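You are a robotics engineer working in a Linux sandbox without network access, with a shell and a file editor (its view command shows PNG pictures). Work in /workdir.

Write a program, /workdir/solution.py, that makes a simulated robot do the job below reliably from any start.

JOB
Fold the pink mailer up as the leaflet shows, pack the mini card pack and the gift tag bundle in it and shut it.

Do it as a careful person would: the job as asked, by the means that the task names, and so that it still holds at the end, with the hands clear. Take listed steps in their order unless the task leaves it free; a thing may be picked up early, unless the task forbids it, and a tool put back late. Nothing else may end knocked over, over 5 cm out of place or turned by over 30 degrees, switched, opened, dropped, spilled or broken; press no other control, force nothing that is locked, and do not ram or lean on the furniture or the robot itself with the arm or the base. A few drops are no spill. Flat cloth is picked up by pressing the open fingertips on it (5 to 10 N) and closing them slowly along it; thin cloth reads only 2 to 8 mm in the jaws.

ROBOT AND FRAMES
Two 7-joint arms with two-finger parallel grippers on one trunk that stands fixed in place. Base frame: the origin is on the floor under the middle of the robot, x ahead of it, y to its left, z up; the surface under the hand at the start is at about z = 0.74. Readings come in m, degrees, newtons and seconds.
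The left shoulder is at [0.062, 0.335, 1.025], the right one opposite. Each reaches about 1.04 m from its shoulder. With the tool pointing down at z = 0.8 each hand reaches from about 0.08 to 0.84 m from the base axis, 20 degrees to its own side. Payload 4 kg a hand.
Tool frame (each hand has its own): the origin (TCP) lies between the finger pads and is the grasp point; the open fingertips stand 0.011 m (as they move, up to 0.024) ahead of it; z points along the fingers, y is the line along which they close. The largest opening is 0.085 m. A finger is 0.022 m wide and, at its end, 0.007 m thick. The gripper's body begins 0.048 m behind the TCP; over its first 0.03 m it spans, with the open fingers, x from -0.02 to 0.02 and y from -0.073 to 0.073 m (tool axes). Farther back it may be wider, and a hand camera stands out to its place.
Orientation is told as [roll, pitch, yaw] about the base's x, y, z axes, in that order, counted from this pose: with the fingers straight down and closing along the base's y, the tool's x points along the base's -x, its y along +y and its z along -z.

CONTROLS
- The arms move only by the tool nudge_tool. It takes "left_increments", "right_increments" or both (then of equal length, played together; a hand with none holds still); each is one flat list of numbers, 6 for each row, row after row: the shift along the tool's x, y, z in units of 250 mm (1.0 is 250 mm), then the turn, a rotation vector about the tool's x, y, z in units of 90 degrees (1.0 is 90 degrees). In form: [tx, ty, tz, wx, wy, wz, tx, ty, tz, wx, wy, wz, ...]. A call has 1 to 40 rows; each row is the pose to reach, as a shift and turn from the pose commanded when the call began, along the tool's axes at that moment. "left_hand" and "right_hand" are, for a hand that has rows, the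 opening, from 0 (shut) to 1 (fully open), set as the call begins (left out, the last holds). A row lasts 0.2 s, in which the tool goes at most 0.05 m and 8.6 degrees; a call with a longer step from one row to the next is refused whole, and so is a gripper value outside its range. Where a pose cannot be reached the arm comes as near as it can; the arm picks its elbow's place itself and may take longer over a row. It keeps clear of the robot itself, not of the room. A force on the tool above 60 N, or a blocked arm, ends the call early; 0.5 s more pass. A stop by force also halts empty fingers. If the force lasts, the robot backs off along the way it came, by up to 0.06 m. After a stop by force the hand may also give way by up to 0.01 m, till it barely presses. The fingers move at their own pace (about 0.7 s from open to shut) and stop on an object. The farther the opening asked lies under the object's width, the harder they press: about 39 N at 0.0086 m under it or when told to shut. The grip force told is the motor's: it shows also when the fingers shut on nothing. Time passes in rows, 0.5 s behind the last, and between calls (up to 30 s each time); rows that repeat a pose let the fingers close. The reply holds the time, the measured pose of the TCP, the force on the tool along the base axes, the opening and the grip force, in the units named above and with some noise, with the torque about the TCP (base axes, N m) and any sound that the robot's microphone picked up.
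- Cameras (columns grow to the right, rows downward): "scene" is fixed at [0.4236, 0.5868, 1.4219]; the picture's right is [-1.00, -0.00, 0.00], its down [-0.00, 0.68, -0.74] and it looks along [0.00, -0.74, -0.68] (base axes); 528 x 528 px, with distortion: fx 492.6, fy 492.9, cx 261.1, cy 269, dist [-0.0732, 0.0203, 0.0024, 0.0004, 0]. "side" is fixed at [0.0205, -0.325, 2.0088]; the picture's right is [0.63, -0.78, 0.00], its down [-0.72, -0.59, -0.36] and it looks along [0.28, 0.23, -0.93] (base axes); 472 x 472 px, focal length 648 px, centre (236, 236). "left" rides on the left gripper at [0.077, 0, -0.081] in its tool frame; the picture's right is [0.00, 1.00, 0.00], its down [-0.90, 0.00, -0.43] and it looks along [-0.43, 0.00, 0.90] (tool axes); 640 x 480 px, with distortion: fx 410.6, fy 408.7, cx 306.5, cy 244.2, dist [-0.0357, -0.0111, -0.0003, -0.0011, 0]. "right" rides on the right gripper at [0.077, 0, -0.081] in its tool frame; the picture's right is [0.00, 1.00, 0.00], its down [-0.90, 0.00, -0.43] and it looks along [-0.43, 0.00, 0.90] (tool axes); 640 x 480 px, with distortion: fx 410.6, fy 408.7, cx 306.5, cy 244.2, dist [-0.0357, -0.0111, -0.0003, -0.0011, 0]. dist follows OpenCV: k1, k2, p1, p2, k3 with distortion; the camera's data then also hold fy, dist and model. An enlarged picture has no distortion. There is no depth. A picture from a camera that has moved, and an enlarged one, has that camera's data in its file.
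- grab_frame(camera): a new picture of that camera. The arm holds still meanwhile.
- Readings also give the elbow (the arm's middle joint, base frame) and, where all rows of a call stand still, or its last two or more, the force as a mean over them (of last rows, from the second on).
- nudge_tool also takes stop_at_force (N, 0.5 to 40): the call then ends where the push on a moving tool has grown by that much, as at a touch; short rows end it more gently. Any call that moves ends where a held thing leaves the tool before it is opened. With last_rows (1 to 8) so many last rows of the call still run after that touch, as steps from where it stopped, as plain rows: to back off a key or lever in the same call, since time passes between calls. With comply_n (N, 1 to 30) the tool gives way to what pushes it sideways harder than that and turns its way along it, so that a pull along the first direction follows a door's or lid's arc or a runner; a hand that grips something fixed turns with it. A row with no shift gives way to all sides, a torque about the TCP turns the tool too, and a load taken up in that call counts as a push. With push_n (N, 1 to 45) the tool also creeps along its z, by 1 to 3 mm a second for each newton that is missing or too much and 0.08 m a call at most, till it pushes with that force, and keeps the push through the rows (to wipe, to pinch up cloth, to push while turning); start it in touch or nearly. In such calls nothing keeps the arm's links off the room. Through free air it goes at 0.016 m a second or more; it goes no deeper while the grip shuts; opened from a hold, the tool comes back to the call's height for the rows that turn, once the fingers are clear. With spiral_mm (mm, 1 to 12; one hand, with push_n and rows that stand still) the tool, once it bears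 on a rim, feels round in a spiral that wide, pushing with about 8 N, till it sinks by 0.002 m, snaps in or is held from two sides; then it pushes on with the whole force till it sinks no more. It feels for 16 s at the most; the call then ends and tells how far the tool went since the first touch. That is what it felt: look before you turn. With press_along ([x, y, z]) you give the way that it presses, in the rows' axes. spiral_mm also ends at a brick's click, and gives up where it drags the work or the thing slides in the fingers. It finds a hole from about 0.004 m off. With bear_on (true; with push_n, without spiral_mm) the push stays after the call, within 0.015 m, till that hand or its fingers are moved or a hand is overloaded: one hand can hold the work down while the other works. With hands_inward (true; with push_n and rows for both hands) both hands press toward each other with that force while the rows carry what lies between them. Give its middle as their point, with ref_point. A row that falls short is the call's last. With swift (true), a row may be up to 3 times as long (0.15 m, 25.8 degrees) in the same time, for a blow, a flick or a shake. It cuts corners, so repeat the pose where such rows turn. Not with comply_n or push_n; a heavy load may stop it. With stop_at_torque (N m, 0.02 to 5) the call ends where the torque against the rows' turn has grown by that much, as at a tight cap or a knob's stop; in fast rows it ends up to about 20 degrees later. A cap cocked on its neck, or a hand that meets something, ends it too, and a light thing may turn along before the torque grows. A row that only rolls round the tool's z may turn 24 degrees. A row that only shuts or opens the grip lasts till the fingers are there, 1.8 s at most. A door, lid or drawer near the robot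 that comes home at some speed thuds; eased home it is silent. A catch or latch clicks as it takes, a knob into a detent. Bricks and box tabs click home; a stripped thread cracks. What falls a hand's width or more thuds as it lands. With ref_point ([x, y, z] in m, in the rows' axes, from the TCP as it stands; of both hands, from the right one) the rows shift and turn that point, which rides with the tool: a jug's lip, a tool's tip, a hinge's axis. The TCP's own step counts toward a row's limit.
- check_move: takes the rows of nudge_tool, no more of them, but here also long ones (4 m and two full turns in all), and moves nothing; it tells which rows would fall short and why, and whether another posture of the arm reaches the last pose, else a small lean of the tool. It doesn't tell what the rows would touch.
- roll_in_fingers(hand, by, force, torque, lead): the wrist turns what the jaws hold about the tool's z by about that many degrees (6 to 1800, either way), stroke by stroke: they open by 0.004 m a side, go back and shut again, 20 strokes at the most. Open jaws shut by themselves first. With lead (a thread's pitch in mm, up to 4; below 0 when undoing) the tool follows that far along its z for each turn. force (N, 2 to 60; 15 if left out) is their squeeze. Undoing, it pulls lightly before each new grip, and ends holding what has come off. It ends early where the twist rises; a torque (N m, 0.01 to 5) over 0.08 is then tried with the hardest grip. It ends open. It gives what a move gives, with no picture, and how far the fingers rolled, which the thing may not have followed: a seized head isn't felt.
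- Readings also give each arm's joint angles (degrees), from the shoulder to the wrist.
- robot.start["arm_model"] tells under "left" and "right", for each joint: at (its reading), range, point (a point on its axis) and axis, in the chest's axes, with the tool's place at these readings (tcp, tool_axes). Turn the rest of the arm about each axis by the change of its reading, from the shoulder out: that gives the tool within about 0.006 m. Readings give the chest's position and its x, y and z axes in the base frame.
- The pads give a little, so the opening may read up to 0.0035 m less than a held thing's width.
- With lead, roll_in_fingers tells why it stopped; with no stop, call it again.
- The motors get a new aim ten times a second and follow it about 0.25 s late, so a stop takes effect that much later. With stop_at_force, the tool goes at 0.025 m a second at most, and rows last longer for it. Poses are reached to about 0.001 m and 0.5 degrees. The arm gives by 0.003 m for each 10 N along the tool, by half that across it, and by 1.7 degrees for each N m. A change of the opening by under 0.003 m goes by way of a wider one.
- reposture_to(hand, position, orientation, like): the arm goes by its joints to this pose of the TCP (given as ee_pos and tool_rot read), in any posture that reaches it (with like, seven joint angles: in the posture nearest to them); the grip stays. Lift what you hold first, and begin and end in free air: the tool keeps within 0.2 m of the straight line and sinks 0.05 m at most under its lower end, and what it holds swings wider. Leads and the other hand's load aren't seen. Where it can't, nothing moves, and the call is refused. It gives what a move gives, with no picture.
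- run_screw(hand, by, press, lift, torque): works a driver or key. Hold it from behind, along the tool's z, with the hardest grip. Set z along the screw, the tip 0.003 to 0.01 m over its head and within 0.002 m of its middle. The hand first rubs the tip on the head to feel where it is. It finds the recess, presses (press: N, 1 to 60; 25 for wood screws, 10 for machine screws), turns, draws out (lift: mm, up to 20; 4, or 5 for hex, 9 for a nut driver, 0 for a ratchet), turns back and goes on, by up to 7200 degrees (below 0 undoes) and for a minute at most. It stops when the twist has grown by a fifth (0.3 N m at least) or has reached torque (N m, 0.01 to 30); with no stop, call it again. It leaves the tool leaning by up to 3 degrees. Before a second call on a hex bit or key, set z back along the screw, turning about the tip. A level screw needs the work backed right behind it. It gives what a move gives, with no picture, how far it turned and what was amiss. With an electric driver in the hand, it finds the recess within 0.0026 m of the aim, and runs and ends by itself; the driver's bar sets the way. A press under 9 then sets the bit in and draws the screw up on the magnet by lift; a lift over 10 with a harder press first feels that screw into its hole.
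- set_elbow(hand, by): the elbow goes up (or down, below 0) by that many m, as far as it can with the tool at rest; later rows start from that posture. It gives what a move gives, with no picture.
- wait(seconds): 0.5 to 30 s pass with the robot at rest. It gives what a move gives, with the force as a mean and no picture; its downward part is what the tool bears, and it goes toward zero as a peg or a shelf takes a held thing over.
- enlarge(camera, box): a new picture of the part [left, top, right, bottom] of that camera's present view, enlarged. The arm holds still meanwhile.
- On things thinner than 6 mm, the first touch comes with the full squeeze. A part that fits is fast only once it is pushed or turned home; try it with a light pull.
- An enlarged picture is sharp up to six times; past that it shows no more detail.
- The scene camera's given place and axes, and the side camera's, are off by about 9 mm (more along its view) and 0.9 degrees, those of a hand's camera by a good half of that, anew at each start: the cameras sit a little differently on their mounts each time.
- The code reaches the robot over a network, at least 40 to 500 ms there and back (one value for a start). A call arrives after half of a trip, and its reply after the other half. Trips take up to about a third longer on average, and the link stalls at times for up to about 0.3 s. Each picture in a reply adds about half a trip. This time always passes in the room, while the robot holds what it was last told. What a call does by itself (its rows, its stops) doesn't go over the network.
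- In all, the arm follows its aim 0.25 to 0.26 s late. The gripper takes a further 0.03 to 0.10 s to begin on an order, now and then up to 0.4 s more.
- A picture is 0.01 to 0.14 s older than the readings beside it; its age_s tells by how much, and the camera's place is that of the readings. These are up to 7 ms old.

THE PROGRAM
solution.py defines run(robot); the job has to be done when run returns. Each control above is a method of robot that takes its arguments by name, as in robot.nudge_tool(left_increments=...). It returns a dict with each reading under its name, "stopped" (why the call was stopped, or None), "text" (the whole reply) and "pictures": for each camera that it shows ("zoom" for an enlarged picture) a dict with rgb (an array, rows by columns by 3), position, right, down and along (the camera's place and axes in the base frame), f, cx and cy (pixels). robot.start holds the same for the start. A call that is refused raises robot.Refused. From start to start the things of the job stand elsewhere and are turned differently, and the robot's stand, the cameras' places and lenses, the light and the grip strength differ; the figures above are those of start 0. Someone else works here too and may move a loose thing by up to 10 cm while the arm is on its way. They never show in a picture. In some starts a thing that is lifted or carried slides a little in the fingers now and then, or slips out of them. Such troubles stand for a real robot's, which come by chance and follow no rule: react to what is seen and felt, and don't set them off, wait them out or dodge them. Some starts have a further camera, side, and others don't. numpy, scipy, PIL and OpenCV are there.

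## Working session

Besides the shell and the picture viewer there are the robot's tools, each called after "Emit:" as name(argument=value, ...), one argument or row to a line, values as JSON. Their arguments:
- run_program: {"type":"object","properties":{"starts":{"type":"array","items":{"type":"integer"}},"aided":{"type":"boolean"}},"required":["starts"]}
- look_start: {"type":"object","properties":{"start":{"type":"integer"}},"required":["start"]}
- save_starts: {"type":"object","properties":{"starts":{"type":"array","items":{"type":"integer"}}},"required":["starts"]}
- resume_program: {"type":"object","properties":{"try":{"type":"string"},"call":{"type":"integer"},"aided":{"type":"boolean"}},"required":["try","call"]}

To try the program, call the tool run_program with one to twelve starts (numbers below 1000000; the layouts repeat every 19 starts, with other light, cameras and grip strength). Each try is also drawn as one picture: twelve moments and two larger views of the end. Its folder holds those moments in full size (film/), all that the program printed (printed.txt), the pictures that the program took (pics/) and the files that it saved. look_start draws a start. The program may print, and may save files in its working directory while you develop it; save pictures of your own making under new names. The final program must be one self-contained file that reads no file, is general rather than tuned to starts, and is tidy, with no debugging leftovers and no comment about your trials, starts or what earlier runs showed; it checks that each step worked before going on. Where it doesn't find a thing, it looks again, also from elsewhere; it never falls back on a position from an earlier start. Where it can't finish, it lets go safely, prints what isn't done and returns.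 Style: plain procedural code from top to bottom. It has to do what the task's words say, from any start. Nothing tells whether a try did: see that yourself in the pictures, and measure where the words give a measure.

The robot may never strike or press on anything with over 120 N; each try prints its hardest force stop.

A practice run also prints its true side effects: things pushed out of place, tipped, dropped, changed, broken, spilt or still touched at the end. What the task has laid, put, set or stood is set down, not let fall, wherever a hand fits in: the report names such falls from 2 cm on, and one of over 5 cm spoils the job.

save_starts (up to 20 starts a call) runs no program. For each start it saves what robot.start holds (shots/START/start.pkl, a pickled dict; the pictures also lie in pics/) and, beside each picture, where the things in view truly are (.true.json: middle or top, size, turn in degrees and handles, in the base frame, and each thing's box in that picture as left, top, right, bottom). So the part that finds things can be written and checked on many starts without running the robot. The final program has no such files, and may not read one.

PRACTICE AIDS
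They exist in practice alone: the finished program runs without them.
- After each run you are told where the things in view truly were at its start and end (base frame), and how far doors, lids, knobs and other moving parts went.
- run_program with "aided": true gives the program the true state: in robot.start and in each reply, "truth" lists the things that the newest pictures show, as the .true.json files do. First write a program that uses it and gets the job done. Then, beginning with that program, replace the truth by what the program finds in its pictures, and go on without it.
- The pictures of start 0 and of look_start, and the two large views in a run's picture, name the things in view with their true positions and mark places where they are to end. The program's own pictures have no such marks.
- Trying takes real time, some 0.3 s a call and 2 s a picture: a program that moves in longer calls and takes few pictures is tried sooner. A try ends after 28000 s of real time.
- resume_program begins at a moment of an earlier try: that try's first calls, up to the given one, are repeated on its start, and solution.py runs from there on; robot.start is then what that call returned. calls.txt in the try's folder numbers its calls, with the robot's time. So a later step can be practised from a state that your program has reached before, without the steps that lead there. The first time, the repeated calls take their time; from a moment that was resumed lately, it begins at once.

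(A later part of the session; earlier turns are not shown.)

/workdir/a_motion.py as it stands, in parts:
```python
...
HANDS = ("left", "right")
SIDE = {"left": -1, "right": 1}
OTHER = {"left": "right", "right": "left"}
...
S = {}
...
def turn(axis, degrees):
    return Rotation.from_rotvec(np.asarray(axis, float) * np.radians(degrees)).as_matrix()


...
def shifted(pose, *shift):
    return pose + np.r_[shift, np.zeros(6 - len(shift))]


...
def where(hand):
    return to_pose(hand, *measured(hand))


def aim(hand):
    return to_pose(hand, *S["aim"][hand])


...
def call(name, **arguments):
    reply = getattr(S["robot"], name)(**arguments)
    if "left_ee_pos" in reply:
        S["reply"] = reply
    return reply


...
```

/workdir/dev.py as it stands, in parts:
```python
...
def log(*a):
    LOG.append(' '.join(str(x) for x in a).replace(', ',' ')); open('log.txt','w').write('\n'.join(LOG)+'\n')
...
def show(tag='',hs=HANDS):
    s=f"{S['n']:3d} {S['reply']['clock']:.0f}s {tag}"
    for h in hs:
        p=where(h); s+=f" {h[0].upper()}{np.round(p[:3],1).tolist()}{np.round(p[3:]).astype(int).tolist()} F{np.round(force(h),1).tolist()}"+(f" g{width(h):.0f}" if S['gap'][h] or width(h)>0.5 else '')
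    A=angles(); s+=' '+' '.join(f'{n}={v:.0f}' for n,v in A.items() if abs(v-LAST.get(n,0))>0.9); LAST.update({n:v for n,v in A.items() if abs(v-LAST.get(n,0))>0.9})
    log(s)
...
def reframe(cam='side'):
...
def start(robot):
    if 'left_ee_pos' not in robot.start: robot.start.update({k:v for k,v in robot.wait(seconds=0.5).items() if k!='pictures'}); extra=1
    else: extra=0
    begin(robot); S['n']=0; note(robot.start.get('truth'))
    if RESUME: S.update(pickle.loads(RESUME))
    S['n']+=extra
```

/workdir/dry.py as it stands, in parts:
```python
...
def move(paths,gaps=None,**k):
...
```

Emit:
run_program(
  starts=[4,23,5,24,16,10],
  aided=true,
)

```text
start 4: the program ran to its end; ended at 13 s after 10 calls; force stops 0; side effects: none; picture: runs/043_start4/film.png
truly, at the start (base frame, m): pink mailer middle [0.426, -0.069, 0.741], turned -92.0 degrees; mini card pack middle [0.501, 0.256, 0.749], turned -29.0 degrees; pink mailer inside top [0.43, -0.069, 0.743], turned -92.0 degrees; gift tag bundle middle [0.458, -0.375, 0.749], turned 75.0 degrees; pink mailer right inner wall middle [0.42, -0.252, 0.741], turned to 0.0 degrees (shut 90.0, open 0.0); pink mailer right wall top middle [0.421, -0.22, 0.741], turned to 0.0 degrees (shut 90.0, open 0.0); pink mailer right back ear middle [0.504, -0.18, 0.741], turned to 0.0 degrees (shut 90.0, open 0.0); pink mailer right outer wall middle [0.422, -0.187, 0.741], turned to -0.0 degrees (shut 90.0, open 0.0); pink mailer right lid wing middle [0.588, -0.173, 0.741], turned to 0.0 degrees (shut 90.0, open 0.0); pink mailer right front ear middle [0.34, -0.175, 0.741], turned to -0.0 degrees (shut 90.0, open 0.0); pink mailer back wall middle [0.509, -0.071, 0.741], turned to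 -0.0 degrees (shut 90.0, open 0.0); pink mailer lid middle [0.591, -0.074, 0.741], turned to -0.0 degrees (shut 90.0, open 0.0); pink mailer left inner wall middle [0.431, 0.114, 0.741], turned to 0.0 degrees (shut 90.0, open 0.0); pink mailer left wall top middle [0.43, 0.082, 0.741], turned to 0.0 degrees (shut 90.0, open 0.0); pink mailer left outer wall middle [0.429, 0.049, 0.741], turned to -0.0 degrees (shut 90.0, open 0.0); pink mailer front wall middle [0.342, -0.066, 0.741], turned to 0.0 degrees (shut 90.0, open 0.0)
truly, at the end (base frame, m): pink mailer middle [0.447, -0.048, 0.742], turned -112.0 degrees; mini card pack middle [0.501, 0.256, 0.749], turned -29.0 degrees; pink mailer inside top [0.451, -0.05, 0.743], turned -112.0 degrees; gift tag bundle middle [0.458, -0.375, 0.749], turned 75.0 degrees; pink mailer right inner wall middle [0.378, -0.218, 0.742], turned to 0.1 degrees (shut 90.0, open 0.0); pink mailer right wall top middle [0.391, -0.188, 0.742], turned to -0.1 degrees (shut 90.0, open 0.0); pink mailer left inner wall middle [0.516, 0.121, 0.742], turned to 0.0 degrees (shut 90.0, open 0.0); pink mailer right outer wall middle [0.403, -0.158, 0.742], turned to -0.0 degrees (shut 90.0, open 0.0); pink mailer left wall top middle [0.504, 0.091, 0.741], turned to -0.0 degrees (shut 90.0, open 0.0); pink mailer left front ear middle [0.412, 0.083, 0.742], turned to 0.0 degrees (shut 90.0, open 0.0); pink mailer right back ear middle [0.483, -0.18, 0.742], turned to 0.1 degrees (shut 90.0, open 0.0); pink mailer left outer wall middle [0.492, 0.061, 0.742], turned to 0.0 degrees (shut 90.0, open 0.0); pink mailer right front ear middle [0.33, -0.118, 0.742], turned to 0.0 degrees (shut 90.0, open 0.0); pink mailer right lid wing middle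 [0.564, -0.202, 0.742], turned to 0.0 degrees (shut 90.0, open 0.0); pink mailer left back ear middle [0.564, 0.021, 0.742], turned to 0.0 degrees (shut 90.0, open 0.0); pink mailer back wall middle [0.525, -0.08, 0.742], turned to -0.0 degrees (shut 90.0, open 0.0)
truly, parts that move: pink mailer right inner wall turns from 90 (shut) to 0 (open) degrees: 0 at the start, 0 to 0.1 on the way, 0.1 at the end; pink mailer right wall top turns from 90 (shut) to 0 (open) degrees: 0 at the start, -0.1 to 0.5 on the way, -0.1 at the end; pink mailer right back ear turns from 90 (shut) to 0 (open) degrees: 0 at the start, 0 to 0.1 on the way, 0.1 at the end; pink mailer right outer wall turns from 90 (shut) to 0 (open) degrees: -0 at the start, -0 to -0 on the way, -0 at the end; pink mailer right lid wing turns from 90 (shut) to 0 (open) degrees: 0 at the start, 0 to 0 on the way, 0 at the end; pink mailer right front ear turns from 90 (shut) to 0 (open) degrees: -0 at the start, -0 to -0 on the way, 0 at the end; pink mailer back wall turns from 90 (shut) to 0 (open) degrees: -0 at the start, -0 to -0 on the way, -0 at the end; pink mailer lid turns from 90 (shut) to 0 (open) degrees: -0 at the start, -0 to -0 on the way, -0 at the end

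start 23: the program ran to its end; ended at 12 s after 10 calls; force stops 0; side effects: none; picture: runs/043_start23/film.png
truly, at the start (base frame, m): pink mailer middle [0.426, -0.069, 0.741], turned -92.0 degrees; mini card pack middle [0.5, 0.256, 0.749], turned -29.0 degrees; pink mailer inside top [0.43, -0.069, 0.743], turned -92.0 degrees; gift tag bundle middle [0.458, -0.375, 0.749], turned 75.0 degrees; pink mailer right inner wall middle [0.42, -0.252, 0.741], turned to 0.0 degrees (shut 90.0, open 0.0); pink mailer right wall top middle [0.421, -0.22, 0.741], turned to 0.0 degrees (shut 90.0, open 0.0); pink mailer right outer wall middle [0.422, -0.187, 0.741], turned to -0.0 degrees (shut 90.0, open 0.0); pink mailer right back ear middle [0.504, -0.18, 0.741], turned to 0.0 degrees (shut 90.0, open 0.0); pink mailer left wall top middle [0.43, 0.082, 0.741], turned to 0.0 degrees (shut 90.0, open 0.0); pink mailer left outer wall middle [0.429, 0.049, 0.741], turned to -0.0 degrees (shut 90.0, open 0.0); pink mailer left inner wall middle [0.431, 0.114, 0.741], turned to 0.0 degrees (shut 90.0, open 0.0); pink mailer right front ear middle [0.34, -0.175, 0.741], turned to -0.0 degrees (shut 90.0, open 0.0); pink mailer left back ear middle [0.511, 0.037, 0.741], turned to 0.0 degrees (shut 90.0, open 0.0); pink mailer right lid wing middle [0.589, -0.172, 0.741], turned to 0.0 degrees (shut 90.0, open 0.0); pink mailer left front ear middle [0.347, 0.042, 0.741], turned to -0.0 degrees (shut 90.0, open 0.0); pink mailer left lid wing middle [0.595, 0.025, 0.741], turned to 0.0 degrees (shut 90.0, open 0.0)
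truly, at the end (base frame, m): pink mailer middle [0.413, -0.049, 0.742], turned -96.0 degrees; mini card pack middle [0.5, 0.256, 0.749], turned -29.0 degrees; pink mailer inside top [0.417, -0.049, 0.743], turned -96.0 degrees; gift tag bundle middle [0.458, -0.375, 0.749], turned 75.0 degrees; pink mailer right inner wall middle [0.393, -0.231, 0.742], turned to 0.1 degrees (shut 90.0, open 0.0); pink mailer right wall top middle [0.397, -0.199, 0.742], turned to -0.1 degrees (shut 90.0, open 0.0); pink mailer left inner wall middle [0.433, 0.133, 0.742], turned to -0.0 degrees (shut 90.0, open 0.0); pink mailer right outer wall middle [0.4, -0.166, 0.742], turned to 0.0 degrees (shut 90.0, open 0.0); pink mailer left wall top middle [0.43, 0.101, 0.742], turned to -0.1 degrees (shut 90.0, open 0.0); pink mailer left outer wall middle [0.426, 0.069, 0.742], turned to 0.0 degrees (shut 90.0, open 0.0); pink mailer right back ear middle [0.483, -0.166, 0.742], turned to 0.0 degrees (shut 90.0, open 0.0); pink mailer right front ear middle [0.32, -0.148, 0.742], turned to 0.0 degrees (shut 90.0, open 0.0); pink mailer left back ear middle [0.507, 0.05, 0.742], turned to 0.0 degrees (shut 90.0, open 0.0); pink mailer left front ear middle [0.343, 0.068, 0.742], turned to 0.0 degrees (shut 90.0, open 0.0); pink mailer left lid wing middle [0.589, 0.031, 0.742], turned to 0.1 degrees (shut 90.0, open 0.0); pink mailer right lid wing middle [0.567, -0.165, 0.742], turned to 0.0 degrees (shut 90.0, open 0.0)
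truly, parts that move: pink mailer right inner wall turns from 90 (shut) to 0 (open) degrees: 0 at the start, 0 to 0.1 on the way, 0.1 at the end; pink mailer right wall top turns from 90 (shut) to 0 (open) degrees: 0 at the start, -0.1 to 0.5 on the way, -0.1 at the end; pink mailer right outer wall turns from 90 (shut) to 0 (open) degrees: -0 at the start, -0 to -0 on the way, 0 at the end; pink mailer right back ear turns from 90 (shut) to 0 (open) degrees: 0 at the start, 0 to 0.1 on the way, 0 at the end; pink mailer left wall top turns from 90 (shut) to 0 (open) degrees: 0 at the start, -0.1 to 0.4 on the way, -0.1 at the end; pink mailer left outer wall turns from 90 (shut) to 0 (open) degrees: -0 at the start, -0 to -0 on the way, 0 at the end; pink mailer left inner wall turns from 90 (shut) to 0 (open) degrees: 0 at the start, 0 to 0 on the way, -0 at the end; pink mailer right front ear turns from 90 (shut) to 0 (open) degrees: -0 at the start, -0 to -0 on the way, 0 at the end

start 5: the program ran to its end; ended at 14 s after 10 calls; force stops 0; side effects: none; picture: runs/043_start5/film.png
truly, at the start (base frame, m): pink mailer middle [0.475, -0.041, 0.741], turned -86.0 degrees; mini card pack middle [0.557, 0.264, 0.749], turned -24.0 degrees; pink mailer inside top [0.479, -0.041, 0.743], turned -86.0 degrees; gift tag bundle middle [0.515, -0.371, 0.749], turned 172.0 degrees; pink mailer left inner wall middle [0.462, 0.141, 0.741], turned to 0.0 degrees (shut 90.0, open 0.0); pink mailer left wall top middle [0.464, 0.109, 0.741], turned to 0.0 degrees (shut 90.0, open 0.0); pink mailer right front ear middle [0.402, -0.156, 0.741], turned to -0.0 degrees (shut 90.0, open 0.0); pink mailer left outer wall middle [0.466,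 0.076, 0.741], turned to -0.0 degrees (shut 90.0, open 0.0); pink mailer right wall top middle [0.487, -0.192, 0.741], turned to 0.0 degrees (shut 90.0, open 0.0); pink mailer right outer wall middle [0.484, -0.159, 0.741], turned to -0.0 degrees (shut 90.0, open 0.0); pink mailer right inner wall middle [0.489, -0.224, 0.741], turned to 0.0 degrees (shut 90.0, open 0.0); pink mailer left front ear middle [0.385, 0.061, 0.741], turned to -0.0 degrees (shut 90.0, open 0.0); pink mailer left back ear middle [0.549, 0.073, 0.741], turned to 0.0 degrees (shut 90.0, open 0.0); pink mailer front wall middle [0.392, -0.048, 0.741], turned to 0.0 degrees (shut 90.0, open 0.0); pink mailer right back ear middle [0.565, -0.144, 0.741], turned to 0.0 degrees (shut 90.0, open 0.0); pink mailer back wall middle [0.559, -0.035, 0.741], turned to -0.0 degrees (shut 90.0, open 0.0)
truly, at the end (base frame, m): pink mailer middle [0.443, -0.013, 0.742], turned -104.0 degrees; mini card pack middle [0.557, 0.264, 0.749], turned -24.0 degrees; pink mailer inside top [0.447, -0.014, 0.743], turned -104.0 degrees; gift tag bundle middle [0.515, -0.371, 0.749], turned 172.0 degrees; pink mailer left inner wall middle [0.487, 0.165, 0.742], turned to 0.0 degrees (shut 90.0, open 0.0); pink mailer left wall top middle [0.479, 0.133, 0.742], turned to -0.0 degrees (shut 90.0, open 0.0); pink mailer right inner wall middle [0.4, -0.191, 0.742], turned to 0.0 degrees (shut 90.0, open 0.0); pink mailer right wall top middle [0.408, -0.16, 0.742], turned to -0.0 degrees (shut 90.0, open 0.0); pink mailer right back ear middle [0.498, -0.138, 0.742], turned to 0.0 degrees (shut 90.0, open 0.0); pink mailer right outer wall middle [0.415, -0.128, 0.742], turned to 0.0 degrees (shut 90.0, open 0.0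); pink mailer left outer wall middle [0.471, 0.101, 0.742], turned to 0.0 degrees (shut 90.0, open 0.0); pink mailer left front ear middle [0.389, 0.112, 0.742], turned to 0.0 degrees (shut 90.0, open 0.0); pink mailer left back ear middle [0.549, 0.073, 0.742], turned to 0.0 degrees (shut 90.0, open 0.0); pink mailer right lid wing middle [0.581, -0.148, 0.742], turned to 0.0 degrees (shut 90.0, open 0.0); pink mailer right front ear middle [0.338, -0.1, 0.742], turned to 0.0 degrees (shut 90.0, open 0.0); pink mailer back wall middle [0.525, -0.033, 0.742], turned to -0.0 degrees (shut 90.0, open 0.0)
truly, parts that move: pink mailer left inner wall turns from 90 (shut) to 0 (open) degrees: 0 at the start, 0 to 0 on the way, 0 at the end; pink mailer left wall top turns from 90 (shut) to 0 (open) degrees: 0 at the start, 0 to 0.4 on the way, -0 at the end; pink mailer right front ear turns from 90 (shut) to 0 (open) degrees: -0 at the start, -0 to -0 on the way, 0 at the end; pink mailer left outer wall turns from 90 (shut) to 0 (open) degrees: -0 at the start, -0 to -0 on the way, 0 at the end; pink mailer right wall top turns from 90 (shut) to 0 (open) degrees: 0 at the start, 0 to 0.4 on the way, -0 at the end; pink mailer right outer wall turns from 90 (shut) to 0 (open) degrees: -0 at the start, -0 to -0 on the way, 0 at the end; pink mailer right inner wall turns from 90 (shut) to 0 (open) degrees: 0 at the start, 0 to 0 on the way, 0 at the end; pink mailer left front ear turns from 90 (shut) to 0 (open) degrees: -0 at the start, -0 to -0 on the way, 0 at the end

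start 24: the program ran to its end; ended at 13 s after 10 calls; force stops 0; side effects: none; picture: runs/043_start24/film.png
truly, at the start (base frame, m): pink mailer middle [0.475, -0.041, 0.741], turned -86.0 degrees; mini card pack middle [0.557, 0.264, 0.749], turned -24.0 degrees; pink mailer inside top [0.479, -0.041, 0.743], turned -86.0 degrees; gift tag bundle middle [0.515, -0.371, 0.749], turned 172.0 degrees; pink mailer left inner wall middle [0.462, 0.141, 0.741], turned to 0.0 degrees (shut 90.0, open 0.0); pink mailer left wall top middle [0.464, 0.109, 0.741], turned to 0.0 degrees (shut 90.0, open 0.0); pink mailer left outer wall middle [0.466, 0.076, 0.741], turned to -0.0 degrees (shut 90.0, open 0.0); pink mailer left back ear middle [0.549, 0.073, 0.741], turned to 0.0 degrees (shut 90.0, open 0.0); pink mailer left lid wing middle [0.633, 0.069, 0.741], turned to 0.0 degrees (shut 90.0, open 0.0); pink mailer left front ear middle [0.385, 0.061, 0.741], turned to -0.0 degrees (shut 90.0, open 0.0); pink mailer right inner wall middle [0.489, -0.224, 0.741], turned to 0.0 degrees (shut 90.0, open 0.0); pink mailer back wall middle [0.559, -0.035, 0.741], turned to -0.0 degrees (shut 90.0, open 0.0); pink mailer right wall top middle [0.487, -0.192, 0.741], turned to 0.0 degrees (shut 90.0, open 0.0); pink mailer right outer wall middle [0.484, -0.159, 0.741], turned to -0.0 degrees (shut 90.0, open 0.0); pink mailer lid middle [0.64, -0.029, 0.741], turned to -0.0 degrees (shut 90.0, open 0.0); pink mailer right front ear middle [0.402, -0.156, 0.741], turned to -0.0 degrees (shut 90.0, open 0.0)
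truly, at the end (base frame, m): pink mailer middle [0.475, -0.021, 0.742], turned -95.0 degrees; mini card pack middle [0.557, 0.264, 0.749], turned -24.0 degrees; pink mailer inside top [0.479, -0.021, 0.743], turned -95.0 degrees; gift tag bundle middle [0.515, -0.371, 0.749], turned 172.0 degrees; pink mailer right inner wall middle [0.458, -0.203, 0.742], turned to 0.1 degrees (shut 90.0, open 0.0); pink mailer left inner wall middle [0.491, 0.161, 0.742], turned to 0.0 degrees (shut 90.0, open 0.0); pink mailer right wall top middle [0.461, -0.171, 0.742], turned to -0.1 degrees (shut 90.0, open 0.0); pink mailer left wall top middle [0.488, 0.129, 0.742], turned to -0.0 degrees (shut 90.0, open 0.0); pink mailer right outer wall middle [0.464, -0.139, 0.742], turned to 0.0 degrees (shut 90.0, open 0.0); pink mailer left outer wall middle [0.485, 0.096, 0.742], turned to 0.0 degrees (shut 90.0, open 0.0); pink mailer right back ear middle [0.547, -0.137, 0.742], turned to 0.1 degrees (shut 90.0, open 0.0); pink mailer right front ear middle [0.383, -0.122, 0.742], turned to 0.0 degrees (shut 90.0, open 0.0); pink mailer left back ear middle [0.566, 0.08, 0.742], turned to 0.0 degrees (shut 90.0, open 0.0); pink mailer left front ear middle [0.403, 0.095, 0.742], turned to 0.0 degrees (shut 90.0, open 0.0); pink mailer right lid wing middle [0.631, -0.134, 0.742], turned to 0.1 degrees (shut 90.0, open 0.0); pink mailer back wall middle [0.558, -0.029, 0.742], turned to -0.0 degrees (shut 90.0, open 0.0)
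truly, parts that move: pink mailer left inner wall turns from 90 (shut) to 0 (open) degrees: 0 at the start, 0 to 0 on the way, 0 at the end; pink mailer left wall top turns from 90 (shut) to 0 (open) degrees: 0 at the start, 0 to 0.4 on the way, -0 at the end; pink mailer left outer wall turns from 90 (shut) to 0 (open) degrees: -0 at the start, -0 to -0 on the way, 0 at the end; pink mailer left back ear turns from 90 (shut) to 0 (open) degrees: 0 at the start, 0 to 0 on the way, 0 at the end; pink mailer left lid wing turns from 90 (shut) to 0 (open) degrees: 0 at the start, 0 to 0 on the way, 0 at the end; pink mailer left front ear turns from 90 (shut) to 0 (open) degrees: -0 at the start, -0 to -0 on the way, 0 at the end; pink mailer right inner wall turns from 90 (shut) to 0 (open) degrees: 0 at the start, 0 to 0.1 on the way, 0.1 at the end; pink mailer back wall turns from 90 (shut) to 0 (open) degrees: -0 at the start, -0 to -0 on the way, -0 at the end

start 16: the program ran to its end; ended at 12 s after 10 calls; force stops 0; side effects: none; picture: runs/043_start16/film.png
truly, at the start (base frame, m): pink mailer middle [0.369, 0.012, 0.741], turned -112.0 degrees; mini card pack middle [0.339, 0.274, 0.749], turned 179.0 degrees; pink mailer inside top [0.373, 0.01, 0.743], turned -112.0 degrees; gift tag bundle middle [0.44, -0.302, 0.749], turned 82.0 degrees; pink mailer left inner wall middle [0.439, 0.181, 0.741], turned to 0.0 degrees (shut 90.0, open 0.0); pink mailer right back ear middle [0.404, -0.12, 0.741], turned to 0.0 degrees (shut 90.0, open 0.0); pink mailer right lid wing middle [0.485, -0.143, 0.741], turned to 0.0 degrees (shut 90.0, open 0.0); pink mailer left wall top middle [0.427, 0.151, 0.741], turned to 0.0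 degrees (shut 90.0, open 0.0); pink mailer left outer wall middle [0.414, 0.121, 0.741], turned to -0.0 degrees (shut 90.0, open 0.0); pink mailer left back ear middle [0.487, 0.081, 0.741], turned to 0.0 degrees (shut 90.0, open 0.0); pink mailer right wall top middle [0.312, -0.128, 0.741], turned to 0.0 degrees (shut 90.0, open 0.0); pink mailer right outer wall middle [0.324, -0.098, 0.741], turned to -0.0 degrees (shut 90.0, open 0.0); pink mailer right inner wall middle [0.299, -0.158, 0.741], turned to 0.0 degrees (shut 90.0, open 0.0); pink mailer back wall middle [0.447, -0.02, 0.741], turned to -0.0 degrees (shut 90.0, open 0.0); pink mailer lid middle [0.522, -0.051, 0.741], turned to -0.0 degrees (shut 90.0, open 0.0); pink mailer left front ear middle [0.335, 0.143, 0.741], turned to -0.0 degrees (shut 90.0, open 0.0)
truly, at the end (base frame, m): pink mailer middle [0.357, 0.046, 0.742], turned -129.0 degrees; mini card pack middle [0.339, 0.274, 0.749], turned 179.0 degrees; pink mailer inside top [0.36, 0.043, 0.743], turned -129.0 degrees; gift tag bundle middle [0.44, -0.302, 0.749], turned 82.0 degrees; pink mailer left inner wall middle [0.473, 0.188, 0.741], turned to 0.0 degrees (shut 90.0, open 0.0); pink mailer left wall top middle [0.452, 0.163, 0.742], turned to -0.0 degrees (shut 90.0, open 0.0); pink mailer right inner wall middle [0.241, -0.096, 0.742], turned to 0.1 degrees (shut 90.0, open 0.0); pink mailer right wall top middle [0.262, -0.071, 0.742], turned to -0.1 degrees (shut 90.0, open 0.0); pink mailer right back ear middle [0.352, -0.09, 0.742], turned to 0.1 degrees (shut 90.0, open 0.0); pink mailer right outer wall middle [0.282, -0.046, 0.742], turned to -0.0 degrees (shut 90.0, open 0.0); pink mailer left outer wall middle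 [0.432, 0.137, 0.742], turned to 0.0 degrees (shut 90.0, open 0.0); pink mailer left front ear middle [0.362, 0.182, 0.742], turned to 0.0 degrees (shut 90.0, open 0.0); pink mailer left back ear middle [0.489, 0.078, 0.742], turned to 0.1 degrees (shut 90.0, open 0.0); pink mailer right lid wing middle [0.423, -0.136, 0.742], turned to 0.0 degrees (shut 90.0, open 0.0); pink mailer right front ear middle [0.225, 0.013, 0.742], turned to 0.0 degrees (shut 90.0, open 0.0); pink mailer back wall middle [0.422, -0.007, 0.742], turned to -0.0 degrees (shut 90.0, open 0.0)
truly, parts that move: pink mailer left inner wall turns from 90 (shut) to 0 (open) degrees: 0 at the start, 0 to 0 on the way, 0 at the end; pink mailer right back ear turns from 90 (shut) to 0 (open) degrees: 0 at the start, 0 to 0.1 on the way, 0.1 at the end; pink mailer right lid wing turns from 90 (shut) to 0 (open) degrees: 0 at the start, 0 to 0 on the way, 0 at the end; pink mailer left wall top turns from 90 (shut) to 0 (open) degrees: 0 at the start, 0 to 0.6 on the way, -0 at the end; pink mailer left outer wall turns from 90 (shut) to 0 (open) degrees: -0 at the start, -0 to -0 on the way, 0 at the end; pink mailer left back ear turns from 90 (shut) to 0 (open) degrees: 0 at the start, 0 to 0.1 on the way, 0.1 at the end; pink mailer right wall top turns from 90 (shut) to 0 (open) degrees: 0 at the start, -0.1 to 0.5 on the way, -0.1 at the end; pink mailer right outer wall turns from 90 (shut) to 0 (open) degrees: -0 at the start, -0 to -0 on the way, -0 at the end

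start 10: the program ran to its end; ended at 13 s after 10 calls; force stops 0; side effects: none; picture: runs/043_start10/film.png
truly, at the start (base frame, m): pink mailer middle [0.324, 0.105, 0.741], turned -96.0 degrees; mini card pack middle [0.433, 0.405, 0.749], turned -173.0 degrees; pink mailer inside top [0.328, 0.105, 0.743], turned -96.0 degrees; gift tag bundle middle [0.411, -0.187, 0.749], turned 10.0 degrees; pink mailer right lid wing middle [0.479, -0.01, 0.741], turned to 0.0 degrees (shut 90.0, open 0.0); pink mailer right back ear middle [0.394, -0.011, 0.741], turned to 0.0 degrees (shut 90.0, open 0.0); pink mailer right wall top middle [0.308, -0.045, 0.741], turned to 0.0 degrees (shut 90.0, open 0.0); pink mailer right inner wall middle [0.305, -0.077, 0.741], turned to 0.0 degrees (shut 90.0, open 0.0); pink mailer right outer wall middle [0.312, -0.012, 0.741], turned to -0.0 degrees (shut 90.0, open 0.0); pink mailer lid middle [0.488, 0.088, 0.741], turned to -0.0 degrees (shut 90.0, open 0.0); pink mailer back wall middle [0.407, 0.096, 0.741], turned to -0.0 degrees (shut 90.0, open 0.0); pink mailer tuck flap middle [0.566, 0.08, 0.741], turned to -0.0 degrees (shut 90.0, open 0.0); pink mailer left inner wall middle [0.342, 0.287, 0.741], turned to 0.0 degrees (shut 90.0, open 0.0); pink mailer left wall top middle [0.339, 0.255, 0.741], turned to 0.0 degrees (shut 90.0, open 0.0); pink mailer right front ear middle [0.231, 0.005, 0.741], turned to -0.0 degrees (shut 90.0, open 0.0); pink mailer left back ear middle [0.417, 0.205, 0.741], turned to 0.0 degrees (shut 90.0, open 0.0)
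truly, at the end (base frame, m): pink mailer middle [0.325, 0.105, 0.742], turned -84.0 degrees; mini card pack middle [0.433, 0.405, 0.749], turned -173.0 degrees; pink mailer inside top [0.329, 0.106, 0.743], turned -84.0 degrees; gift tag bundle middle [0.411, -0.187, 0.749], turned 10.0 degrees; pink mailer right wall top middle [0.34, -0.045, 0.742], turned to 0.4 degrees (shut 90.0, open 0.0); pink mailer left wall top middle [0.309, 0.256, 0.742], turned to 0.5 degrees (shut 90.0, open 0.0); pink mailer right inner wall middle [0.344, -0.077, 0.742], turned to -0.0 degrees (shut 90.0, open 0.0); pink mailer left outer wall middle [0.312, 0.223, 0.742], turned to -0.0 degrees (shut 90.0, open 0.0); pink mailer right outer wall middle [0.337, -0.012, 0.742], turned to -0.0 degrees (shut 90.0, open 0.0); pink mailer right back ear middle [0.418, 0.006, 0.742], turned to 0.0 degrees (shut 90.0, open 0.0); pink mailer left front ear middle [0.232, 0.205, 0.742], turned to 0.0 degrees (shut 90.0, open 0.0); pink mailer left inner wall middle [0.306, 0.288, 0.742], turned to -0.0 degrees (shut 90.0, open 0.0); pink mailer left back ear middle [0.395, 0.222, 0.742], turned to 0.0 degrees (shut 90.0, open 0.0); pink mailer right lid wing middle [0.5, 0.025, 0.742], turned to 0.0 degrees (shut 90.0, open 0.0); pink mailer right front ear middle [0.254, -0.011, 0.742], turned to 0.0 degrees (shut 90.0, open 0.0); pink mailer front wall middle [0.242, 0.097, 0.742], turned to 0.1 degrees (shut 90.0, open 0.0)
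truly, parts that move: pink mailer right lid wing turns from 90 (shut) to 0 (open) degrees: 0 at the start, 0 to 0 on the way, 0 at the end; pink mailer right back ear turns from 90 (shut) to 0 (open) degrees: 0 at the start, 0 to 0 on the way, 0 at the end; pink mailer right wall top turns from 90 (shut) to 0 (open) degrees: 0 at the start, 0 to 0.4 on the way, 0.4 at the end; pink mailer right inner wall turns from 90 (shut) to 0 (open) degrees: 0 at the start, 0 to 0 on the way, -0 at the end; pink mailer right outer wall turns from 90 (shut) to 0 (open) degrees: -0 at the start, -0 to -0 on the way, -0 at the end; pink mailer lid turns from 90 (shut) to 0 (open) degrees: -0 at the start, -0 to -0 on the way, -0 at the end; pink mailer back wall turns from 90 (shut) to 0 (open) degrees: -0 at the start, -0 to -0 on the way, 0 at the end; pink mailer tuck flap turns from 90 (shut) to 0 (open) degrees: -0 at the start, -0 to -0 on the way, -0 at the end
```

```bash
cd /workdir && ./lg 6 | grep -v frame
```

```text
04:19:58
runs/043_start10
  4 8s press L[109.2 -43.7 2.6][0 0 0] F[1.9 4.9 10.8] R[108.8 46.4 2.7][0 0 0] F[0.7 -5.0 7.8] 
>> [ 1.   0.5  0.  11.8] {'left': np.float64(5.463511880703327) 'right': np.float64(5.163365563147595)}
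   ! 7 ['left hand out of reach approached as far as the arm can: row 2 (row 2: joint 4 at its end (1 is at the shoulder); short by 0.017 m and 2.0 degrees)']
  7 10s  L[134.4 -34.6 29.0][-8 0 0] F[0.4 0.3 0.1] R[148.9 44.2 27.2][6 0 0] F[-0.4 -0.1 0.2] 
   ! 8 ['left hand out of reach approached as far as the arm can: row 1 (row 1: joint 4 at its end (1 is at the shoulder); short by 0.013 m and 2.0 degrees)']
  8 12s edge L[137.4 -35.2 27.8][-8 0 0] F[0.9 0.3 -0.8] R[156.4 45.3 20.2][4 0 0] F[-0.1 0.0 0.6] 
>> [0. 0. 0. 0.] [0.  0.1 0. ]
runs/043_start16
  4 7s press L[109.4 -41.3 2.7][0 0 0] F[1.5 6.4 10.1] R[110.6 48.5 2.7][0 0 0] F[-0.4 -4.3 8.5] 
>> [-0.2 -0.9  0.  11.8] {'left': np.float64(5.48325582434029) 'right': np.float64(4.823292403924224)}
  7 9s  L[178.5 -67.4 2.4][0 0 0] F[-0.3 0.3 -0.2] R[180.8 66.3 0.2][0 0 0] F[-0.6 -0.3 -0.5] 
  8 11s edge L[211.0 74.3 2.6][0 0 0] F[0.3 -4.1 8.8] R[148.1 -51.0 2.7][0 0 0] F[-0.0 1.8 5.5] 
>> [-12.   35.    0.  -28.6] [-22.5  12.6   0. ]
runs/043_start23
  4 7s press L[108.4 -44.8 2.8][0 0 0] F[2.5 3.6 10.0] R[110.2 47.7 2.8][0 0 0] F[1.6 -3.9 9.0] 
>> [ 1.3 -0.3  0.  12. ] {'left': np.float64(5.683365563147731) 'right': np.float64(5.503219244700695)}
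  7 9s  L[180.6 -66.6 2.3][0 0 0] F[0.2 0.5 -0.7] R[180.0 65.5 1.8][0 0 0] F[-0.0 -0.1 -0.3] 
  8 11s edge L[214.4 76.2 2.7][0 0 0] F[-0.6 -3.2 6.1] R[147.1 -54.6 3.0][0 0 0] F[0.9 0.3 3.9] 
>> [-13.7  20.3   0.  -16.6] [-13.2   5.8   0. ]
runs/043_start24
  4 7s press L[107.7 -45.9 2.8][0 0 0] F[1.0 3.3 8.2] R[108.0 49.6 2.7][0 0 0] F[1.4 -3.4 8.2] 
>> [ 0.6 -0.6  0.  12.1] {'left': np.float64(5.723255824340291) 'right': np.float64(5.153292403924225)}
  7 9s  L[179.4 -64.0 -0.1][0 0 0] F[0.6 -0.5 0.7] R[179.3 65.2 0.5][0 0 0] F[0.5 0.2 -0.1] 
  8 12s edge L[212.1 79.4 2.8][0 0 0] F[0.4 -2.0 7.9] R[147.6 -54.7 2.8][0 0 0] F[1.2 1.4 4.3] 
>> [ -1.3  20.8   0.  -21.5] [0.5 2.3 0. ]
runs/043_start4
  4 7s press L[108.8 -45.7 2.5][0 0 0] F[0.8 4.9 9.8] R[111.9 47.3 2.7][0 0 0] F[2.2 -4.2 10.1] 
>> [ 0.8 -1.   0.  12.8] {'left': np.float64(5.293402142564478) 'right': np.float64(5.453402142564501)}
  7 10s  L[179.1 -66.3 -0.1][0 0 0] F[1.5 -1.8 5.2] R[179.6 67.7 -0.1][0 0 0] F[0.4 0.7 1.9] 
  8 12s edge L[212.5 78.7 -0.1][0 0 0] F[0.9 -1.8 4.1] R[147.4 -51.1 2.8][0 0 0] F[1.9 2.7 7.3] 
>> [ 20.9  21.5   0.  -33.1] [18.2 -6.8  0. ]
runs/043_start5
  4 7s press L[108.6 -45.1 2.6][0 0 -1] F[0.8 3.4 8.7] R[110.6 47.0 2.7][0 0 0] F[1.4 -2.3 7.7] 
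>> [ 0.2 -0.7  0.  12.1] {'left': np.float64(5.423365563147685) 'right': np.float64(5.633292403924225)}
  7 10s  L[179.8 -66.6 0.6][0 0 0] F[0.2 -0.9 0.2] R[178.4 64.4 -0.2][0 0 0] F[0.6 0.0 0.0] 
  8 13s edge L[212.1 75.9 2.8][0 0 0] F[-0.2 -2.4 6.6] R[147.2 -55.7 -0.0][0 0 0] F[0.5 -0.1 0.3] 
>> [-32.   28.7   0.  -30. ] [-31.4   2.8   0. ]
```

```bash
cd /workdir && cat > e.py <<'E'
def run(robot):
    start(robot); S['verbose']=False
    def blank():
        reframe('scene'); b=S['frame'].copy(); S['frame']=np.array([0,0,740,-90.]); return b
    def pose(h,xy,w): return np.array([-xy[1]*SIDE[h],xy[0],w,0,0,0])
    def world(b,uv): return b[:2]+turn(W,b[3])[:2,:2]@uv
    b=blank()
    for r,cv,n in ((95,8,10),(95,8,20),(125,55,10),(150,70,10)):
        c=world(b,(0,cv)); sg=-1 if n==10 and r!=125 else 1
        p=lambda h,t,w: pose(h,c+turn(W,t)[:2,:2]@[0,-SIDE[h]*r],w)
        move({h:[p(h,-sg*25,z) for z in (40,8)] for h in HANDS},gaps={h:0 for h in HANDS})
        move({h:[aim(h)] for h in HANDS},rest=6,push_n=n); w={h:aim(h)[2] for h in HANDS}
        move({h:[p(h,sg*t,w[h]) for t in range(-20,26,5)] for h in HANDS},step=12,push_n=n); show('press')
        move({h:[shifted(where(h),0,0,25)] for h in HANDS}); b0=b; b=blank(); log('>>',r,n,(b[3]-b0[3]).round(1),(world(b,(0,cv))-c).round(1))
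    c=world(b,(0,50)); P={'left':world(b,(92,245)),'right':world(b,(-155,-85))}
    p=lambda h,t,w: pose(h,c+turn(W,t)[:2,:2]@(P[h]-c),w)
    move({h:[p(h,0,z) for z in (40,5)] for h in HANDS})
    move({h:[aim(h)] for h in HANDS},rest=6,push_n=5); w={h:aim(h)[2] for h in HANDS}; show()
    move({h:[p(h,t,w[h]) for t in range(5,41,5)] for h in HANDS},step=12,push_n=5); show('edge')
    move({h:[shifted(where(h),0,0,25)] for h in HANDS}); b0=b; b=blank(); log('>>',(b[3]-b0[3]).round(1),(world(b,(0,50))-c).round(1))
E
./mk
```

```text
(no output)
```

Emit:
run_program(
  starts=[9],
  aided=true,
)

```text
start 9: the program ran to its end; ended at 49 s after 26 calls; force stops 0; side effects: none; picture: runs/044_start9/film.png
truly, at the start (base frame, m): pink mailer middle [0.461, 0.029, 0.741], turned 13.0 degrees; mini card pack middle [0.355, 0.383, 0.749], turned 106.0 degrees; pink mailer inside top [0.46, 0.033, 0.743], turned 13.0 degrees; gift tag bundle middle [0.387, -0.393, 0.749], turned 55.0 degrees; pink mailer tuck flap middle [0.408, 0.267, 0.741], turned to -0.0 degrees (shut 90.0, open 0.0); pink mailer right lid wing middle [0.521, 0.213, 0.741], turned to 0.0 degrees (shut 90.0, open 0.0); pink mailer lid middle [0.425, 0.191, 0.741], turned to -0.0 degrees (shut 90.0, open 0.0); pink mailer front wall middle [0.479, -0.052, 0.741], turned to 0.0 degrees (shut 90.0, open 0.0); pink mailer right back ear middle [0.549, 0.133, 0.741], turned to 0.0 degrees (shut 90.0, open 0.0); pink mailer left front ear middle [0.372, -0.074, 0.741], turned to -0.0 degrees (shut 90.0, open 0.0); pink mailer back wall middle [0.442, 0.111, 0.741], turned to -0.0 degrees (shut 90.0, open 0.0); pink mailer left lid wing middle [0.328, 0.17, 0.741],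 turned to 0.0 degrees (shut 90.0, open 0.0); pink mailer right front ear middle [0.584, -0.027, 0.741], turned to -0.0 degrees (shut 90.0, open 0.0); pink mailer left back ear middle [0.337, 0.086, 0.741], turned to 0.0 degrees (shut 90.0, open 0.0); pink mailer right outer wall middle [0.576, 0.055, 0.741], turned to -0.0 degrees (shut 90.0, open 0.0); pink mailer left outer wall middle [0.345, 0.004, 0.741], turned to -0.0 degrees (shut 90.0, open 0.0)
truly, at the end (base frame, m): pink mailer middle [0.446, 0.028, 0.742], turned 35.0 degrees; mini card pack middle [0.355, 0.383, 0.749], turned 106.0 degrees; pink mailer inside top [0.444, 0.031, 0.743], turned 35.0 degrees; gift tag bundle middle [0.387, -0.393, 0.749], turned 55.0 degrees; pink mailer left front ear middle [0.403, -0.102, 0.742], turned to 0.0 degrees (shut 90.0, open 0.0); pink mailer right lid wing middle [0.433, 0.22, 0.742], turned to 0.4 degrees (shut 90.0, open 0.0); pink mailer tuck flap middle [0.308, 0.228, 0.742], turned to 0.1 degrees (shut 90.0, open 0.0); pink mailer left outer wall middle [0.349, -0.039, 0.742], turned to 0.0 degrees (shut 90.0, open 0.0); pink mailer left wall top middle [0.322, -0.058, 0.742], turned to -0.0 degrees (shut 90.0, open 0.0); pink mailer lid middle [0.352, 0.164, 0.742], turned to -0.0 degrees (shut 90.0, open 0.0); pink mailer front wall middle [0.493, -0.041, 0.742], turned to 0.0 degrees (shut 90.0, open 0.0); pink mailer left inner wall middle [0.295, -0.076, 0.742], turned to -0.0 degrees (shut 90.0, open 0.0); pink mailer right back ear middle [0.489, 0.157, 0.742], turned to 0.4 degrees (shut 90.0, open 0.0); pink mailer back wall middle [0.398, 0.097, 0.742], turned to 0.0 degrees (shut 90.0, open 0.0); pink mailer left back ear middle [0.31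, 0.034, 0.742], turned to 0.5 degrees (shut 90.0, open 0.0); pink mailer left lid wing middle [0.271, 0.109, 0.742], turned to 0.4 degrees (shut 90.0, open 0.0)
truly, parts that move: pink mailer tuck flap turns from 90 (shut) to 0 (open) degrees: -0 at the start, -0 to 0.4 on the way, 0.1 at the end; pink mailer right lid wing turns from 90 (shut) to 0 (open) degrees: 0 at the start, 0 to 0.4 on the way, 0.4 at the end; pink mailer lid turns from 90 (shut) to 0 (open) degrees: -0 at the start, -0 to 0.1 on the way, -0 at the end; pink mailer front wall turns from 90 (shut) to 0 (open) degrees: 0 at the start, 0 to 0 on the way, 0 at the end; pink mailer right back ear turns from 90 (shut) to 0 (open) degrees: 0 at the start, 0 to 0.4 on the way, 0.4 at the end; pink mailer left front ear turns from 90 (shut) to 0 (open) degrees: -0 at the start, -0 to 0.3 on the way, 0 at the end; pink mailer back wall turns from 90 (shut) to 0 (open) degrees: -0 at the start, -0.1 to -0 on the way, 0 at the end; pink mailer left lid wing turns from 90 (shut) to 0 (open) degrees: 0 at the start, 0 to 0.4 on the way, 0.4 at the end
```

```bash
cd /workdir && ./lg 1 | grep -v frame
```

```text
04:23:28
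runs/044_start9
  4 8s press L[124.4 496.4 2.7][0 0 0] F[1.8 -4.5 9.3] R[50.6 422.6 2.7][0 0 -1] F[1.9 4.6 10.8] 
>> 95 10 -12.4 [ 2.9 -0.2]
  9 17s press L[124.9 427.9 2.4][0 0 -1] F[2.4 8.9 19.9] R[49.8 496.1 2.5][0 0 0] F[2.8 -10.2 21.9] 
>> 95 20 11.2 [-3.8  0.9]
 14 26s press L[197.5 397.9 2.7][0 0 0] F[0.8 3.2 7.3] R[30.5 499.5 2.6][0 0 0] F[2.0 -5.0 9.5] 
>> 125 10 19.2 [-5.7 -1.3]
 19 37s press L[232.1 497.6 2.7][0 0 0] F[2.5 -4.4 11.8] R[40.6 374.5 2.8][0 0 0] F[1.8 3.5 11.1] 
>> 150 10 -28.8 [ 0.7 -1.7]
 23 43s  L[272.3 522.8 0.1][0 0 0] F[0.3 -2.1 4.0] R[65.2 285.3 -0.2][0 0 0] F[1.3 -0.1 6.0] 
 24 47s edge L[281.6 376.2 -0.1][0 0 0] F[1.3 3.1 4.6] R[131.7 410.4 -0.2][0 0 0] F[-0.6 -3.7 6.3] 
>> 32.8 [-19.1  -4.8]
```

```bash
cd /workdir && cat > e.py <<'E'
def run(robot):
    start(robot); S['verbose']=False; S['frame']=np.array([0,0,740,-90.])
    def pose(h,x,y,w,tw=0,out=0,back=0): return np.array([-y*SIDE[h],x,w,tw,out,back])
    K={}
    def look(h):
        call('grab_frame',camera=h); K.update(T)
    K.update(T); call('grab_frame',camera='scene'); K.update(T)
    move({h:[pose(h,340,-SIDE[h]*230,300)] for h in HANDS},gaps={h:85 for h in HANDS})
    for h in HANDS: look(h)
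    m=K['pink mailer']; c=np.array(m['centre'][:2])*1000+turn(W,m['yaw'])[:2,:2]@[0,50]
    for h in HANDS:
        o=OTHER[h]; y=np.clip(c[1]*-SIDE[h],-150,400)*-SIDE[h]
        move({o:[pose(o,400,-SIDE[o]*max(300,y*-SIDE[o]+330),300)]})
        for tw in (0,90,180):
            move({h:[pose(h,c[0],y,230,tw)]}); look(h)
        it=K.get('mini card pack' if h=='left' else 'gift tag bundle')
        if it:
            move({h:[pose(h,c[0],y,230,0),pose(h,it['centre'][0]*1000,it['centre'][1]*1000,130)]}); look(h)
        move({h:[pose(h,400,-SIDE[h]*350,300)]})
    pickle.dump(K,open('K.pkl','wb'))
E
./mk
```

```text
(no output)
```

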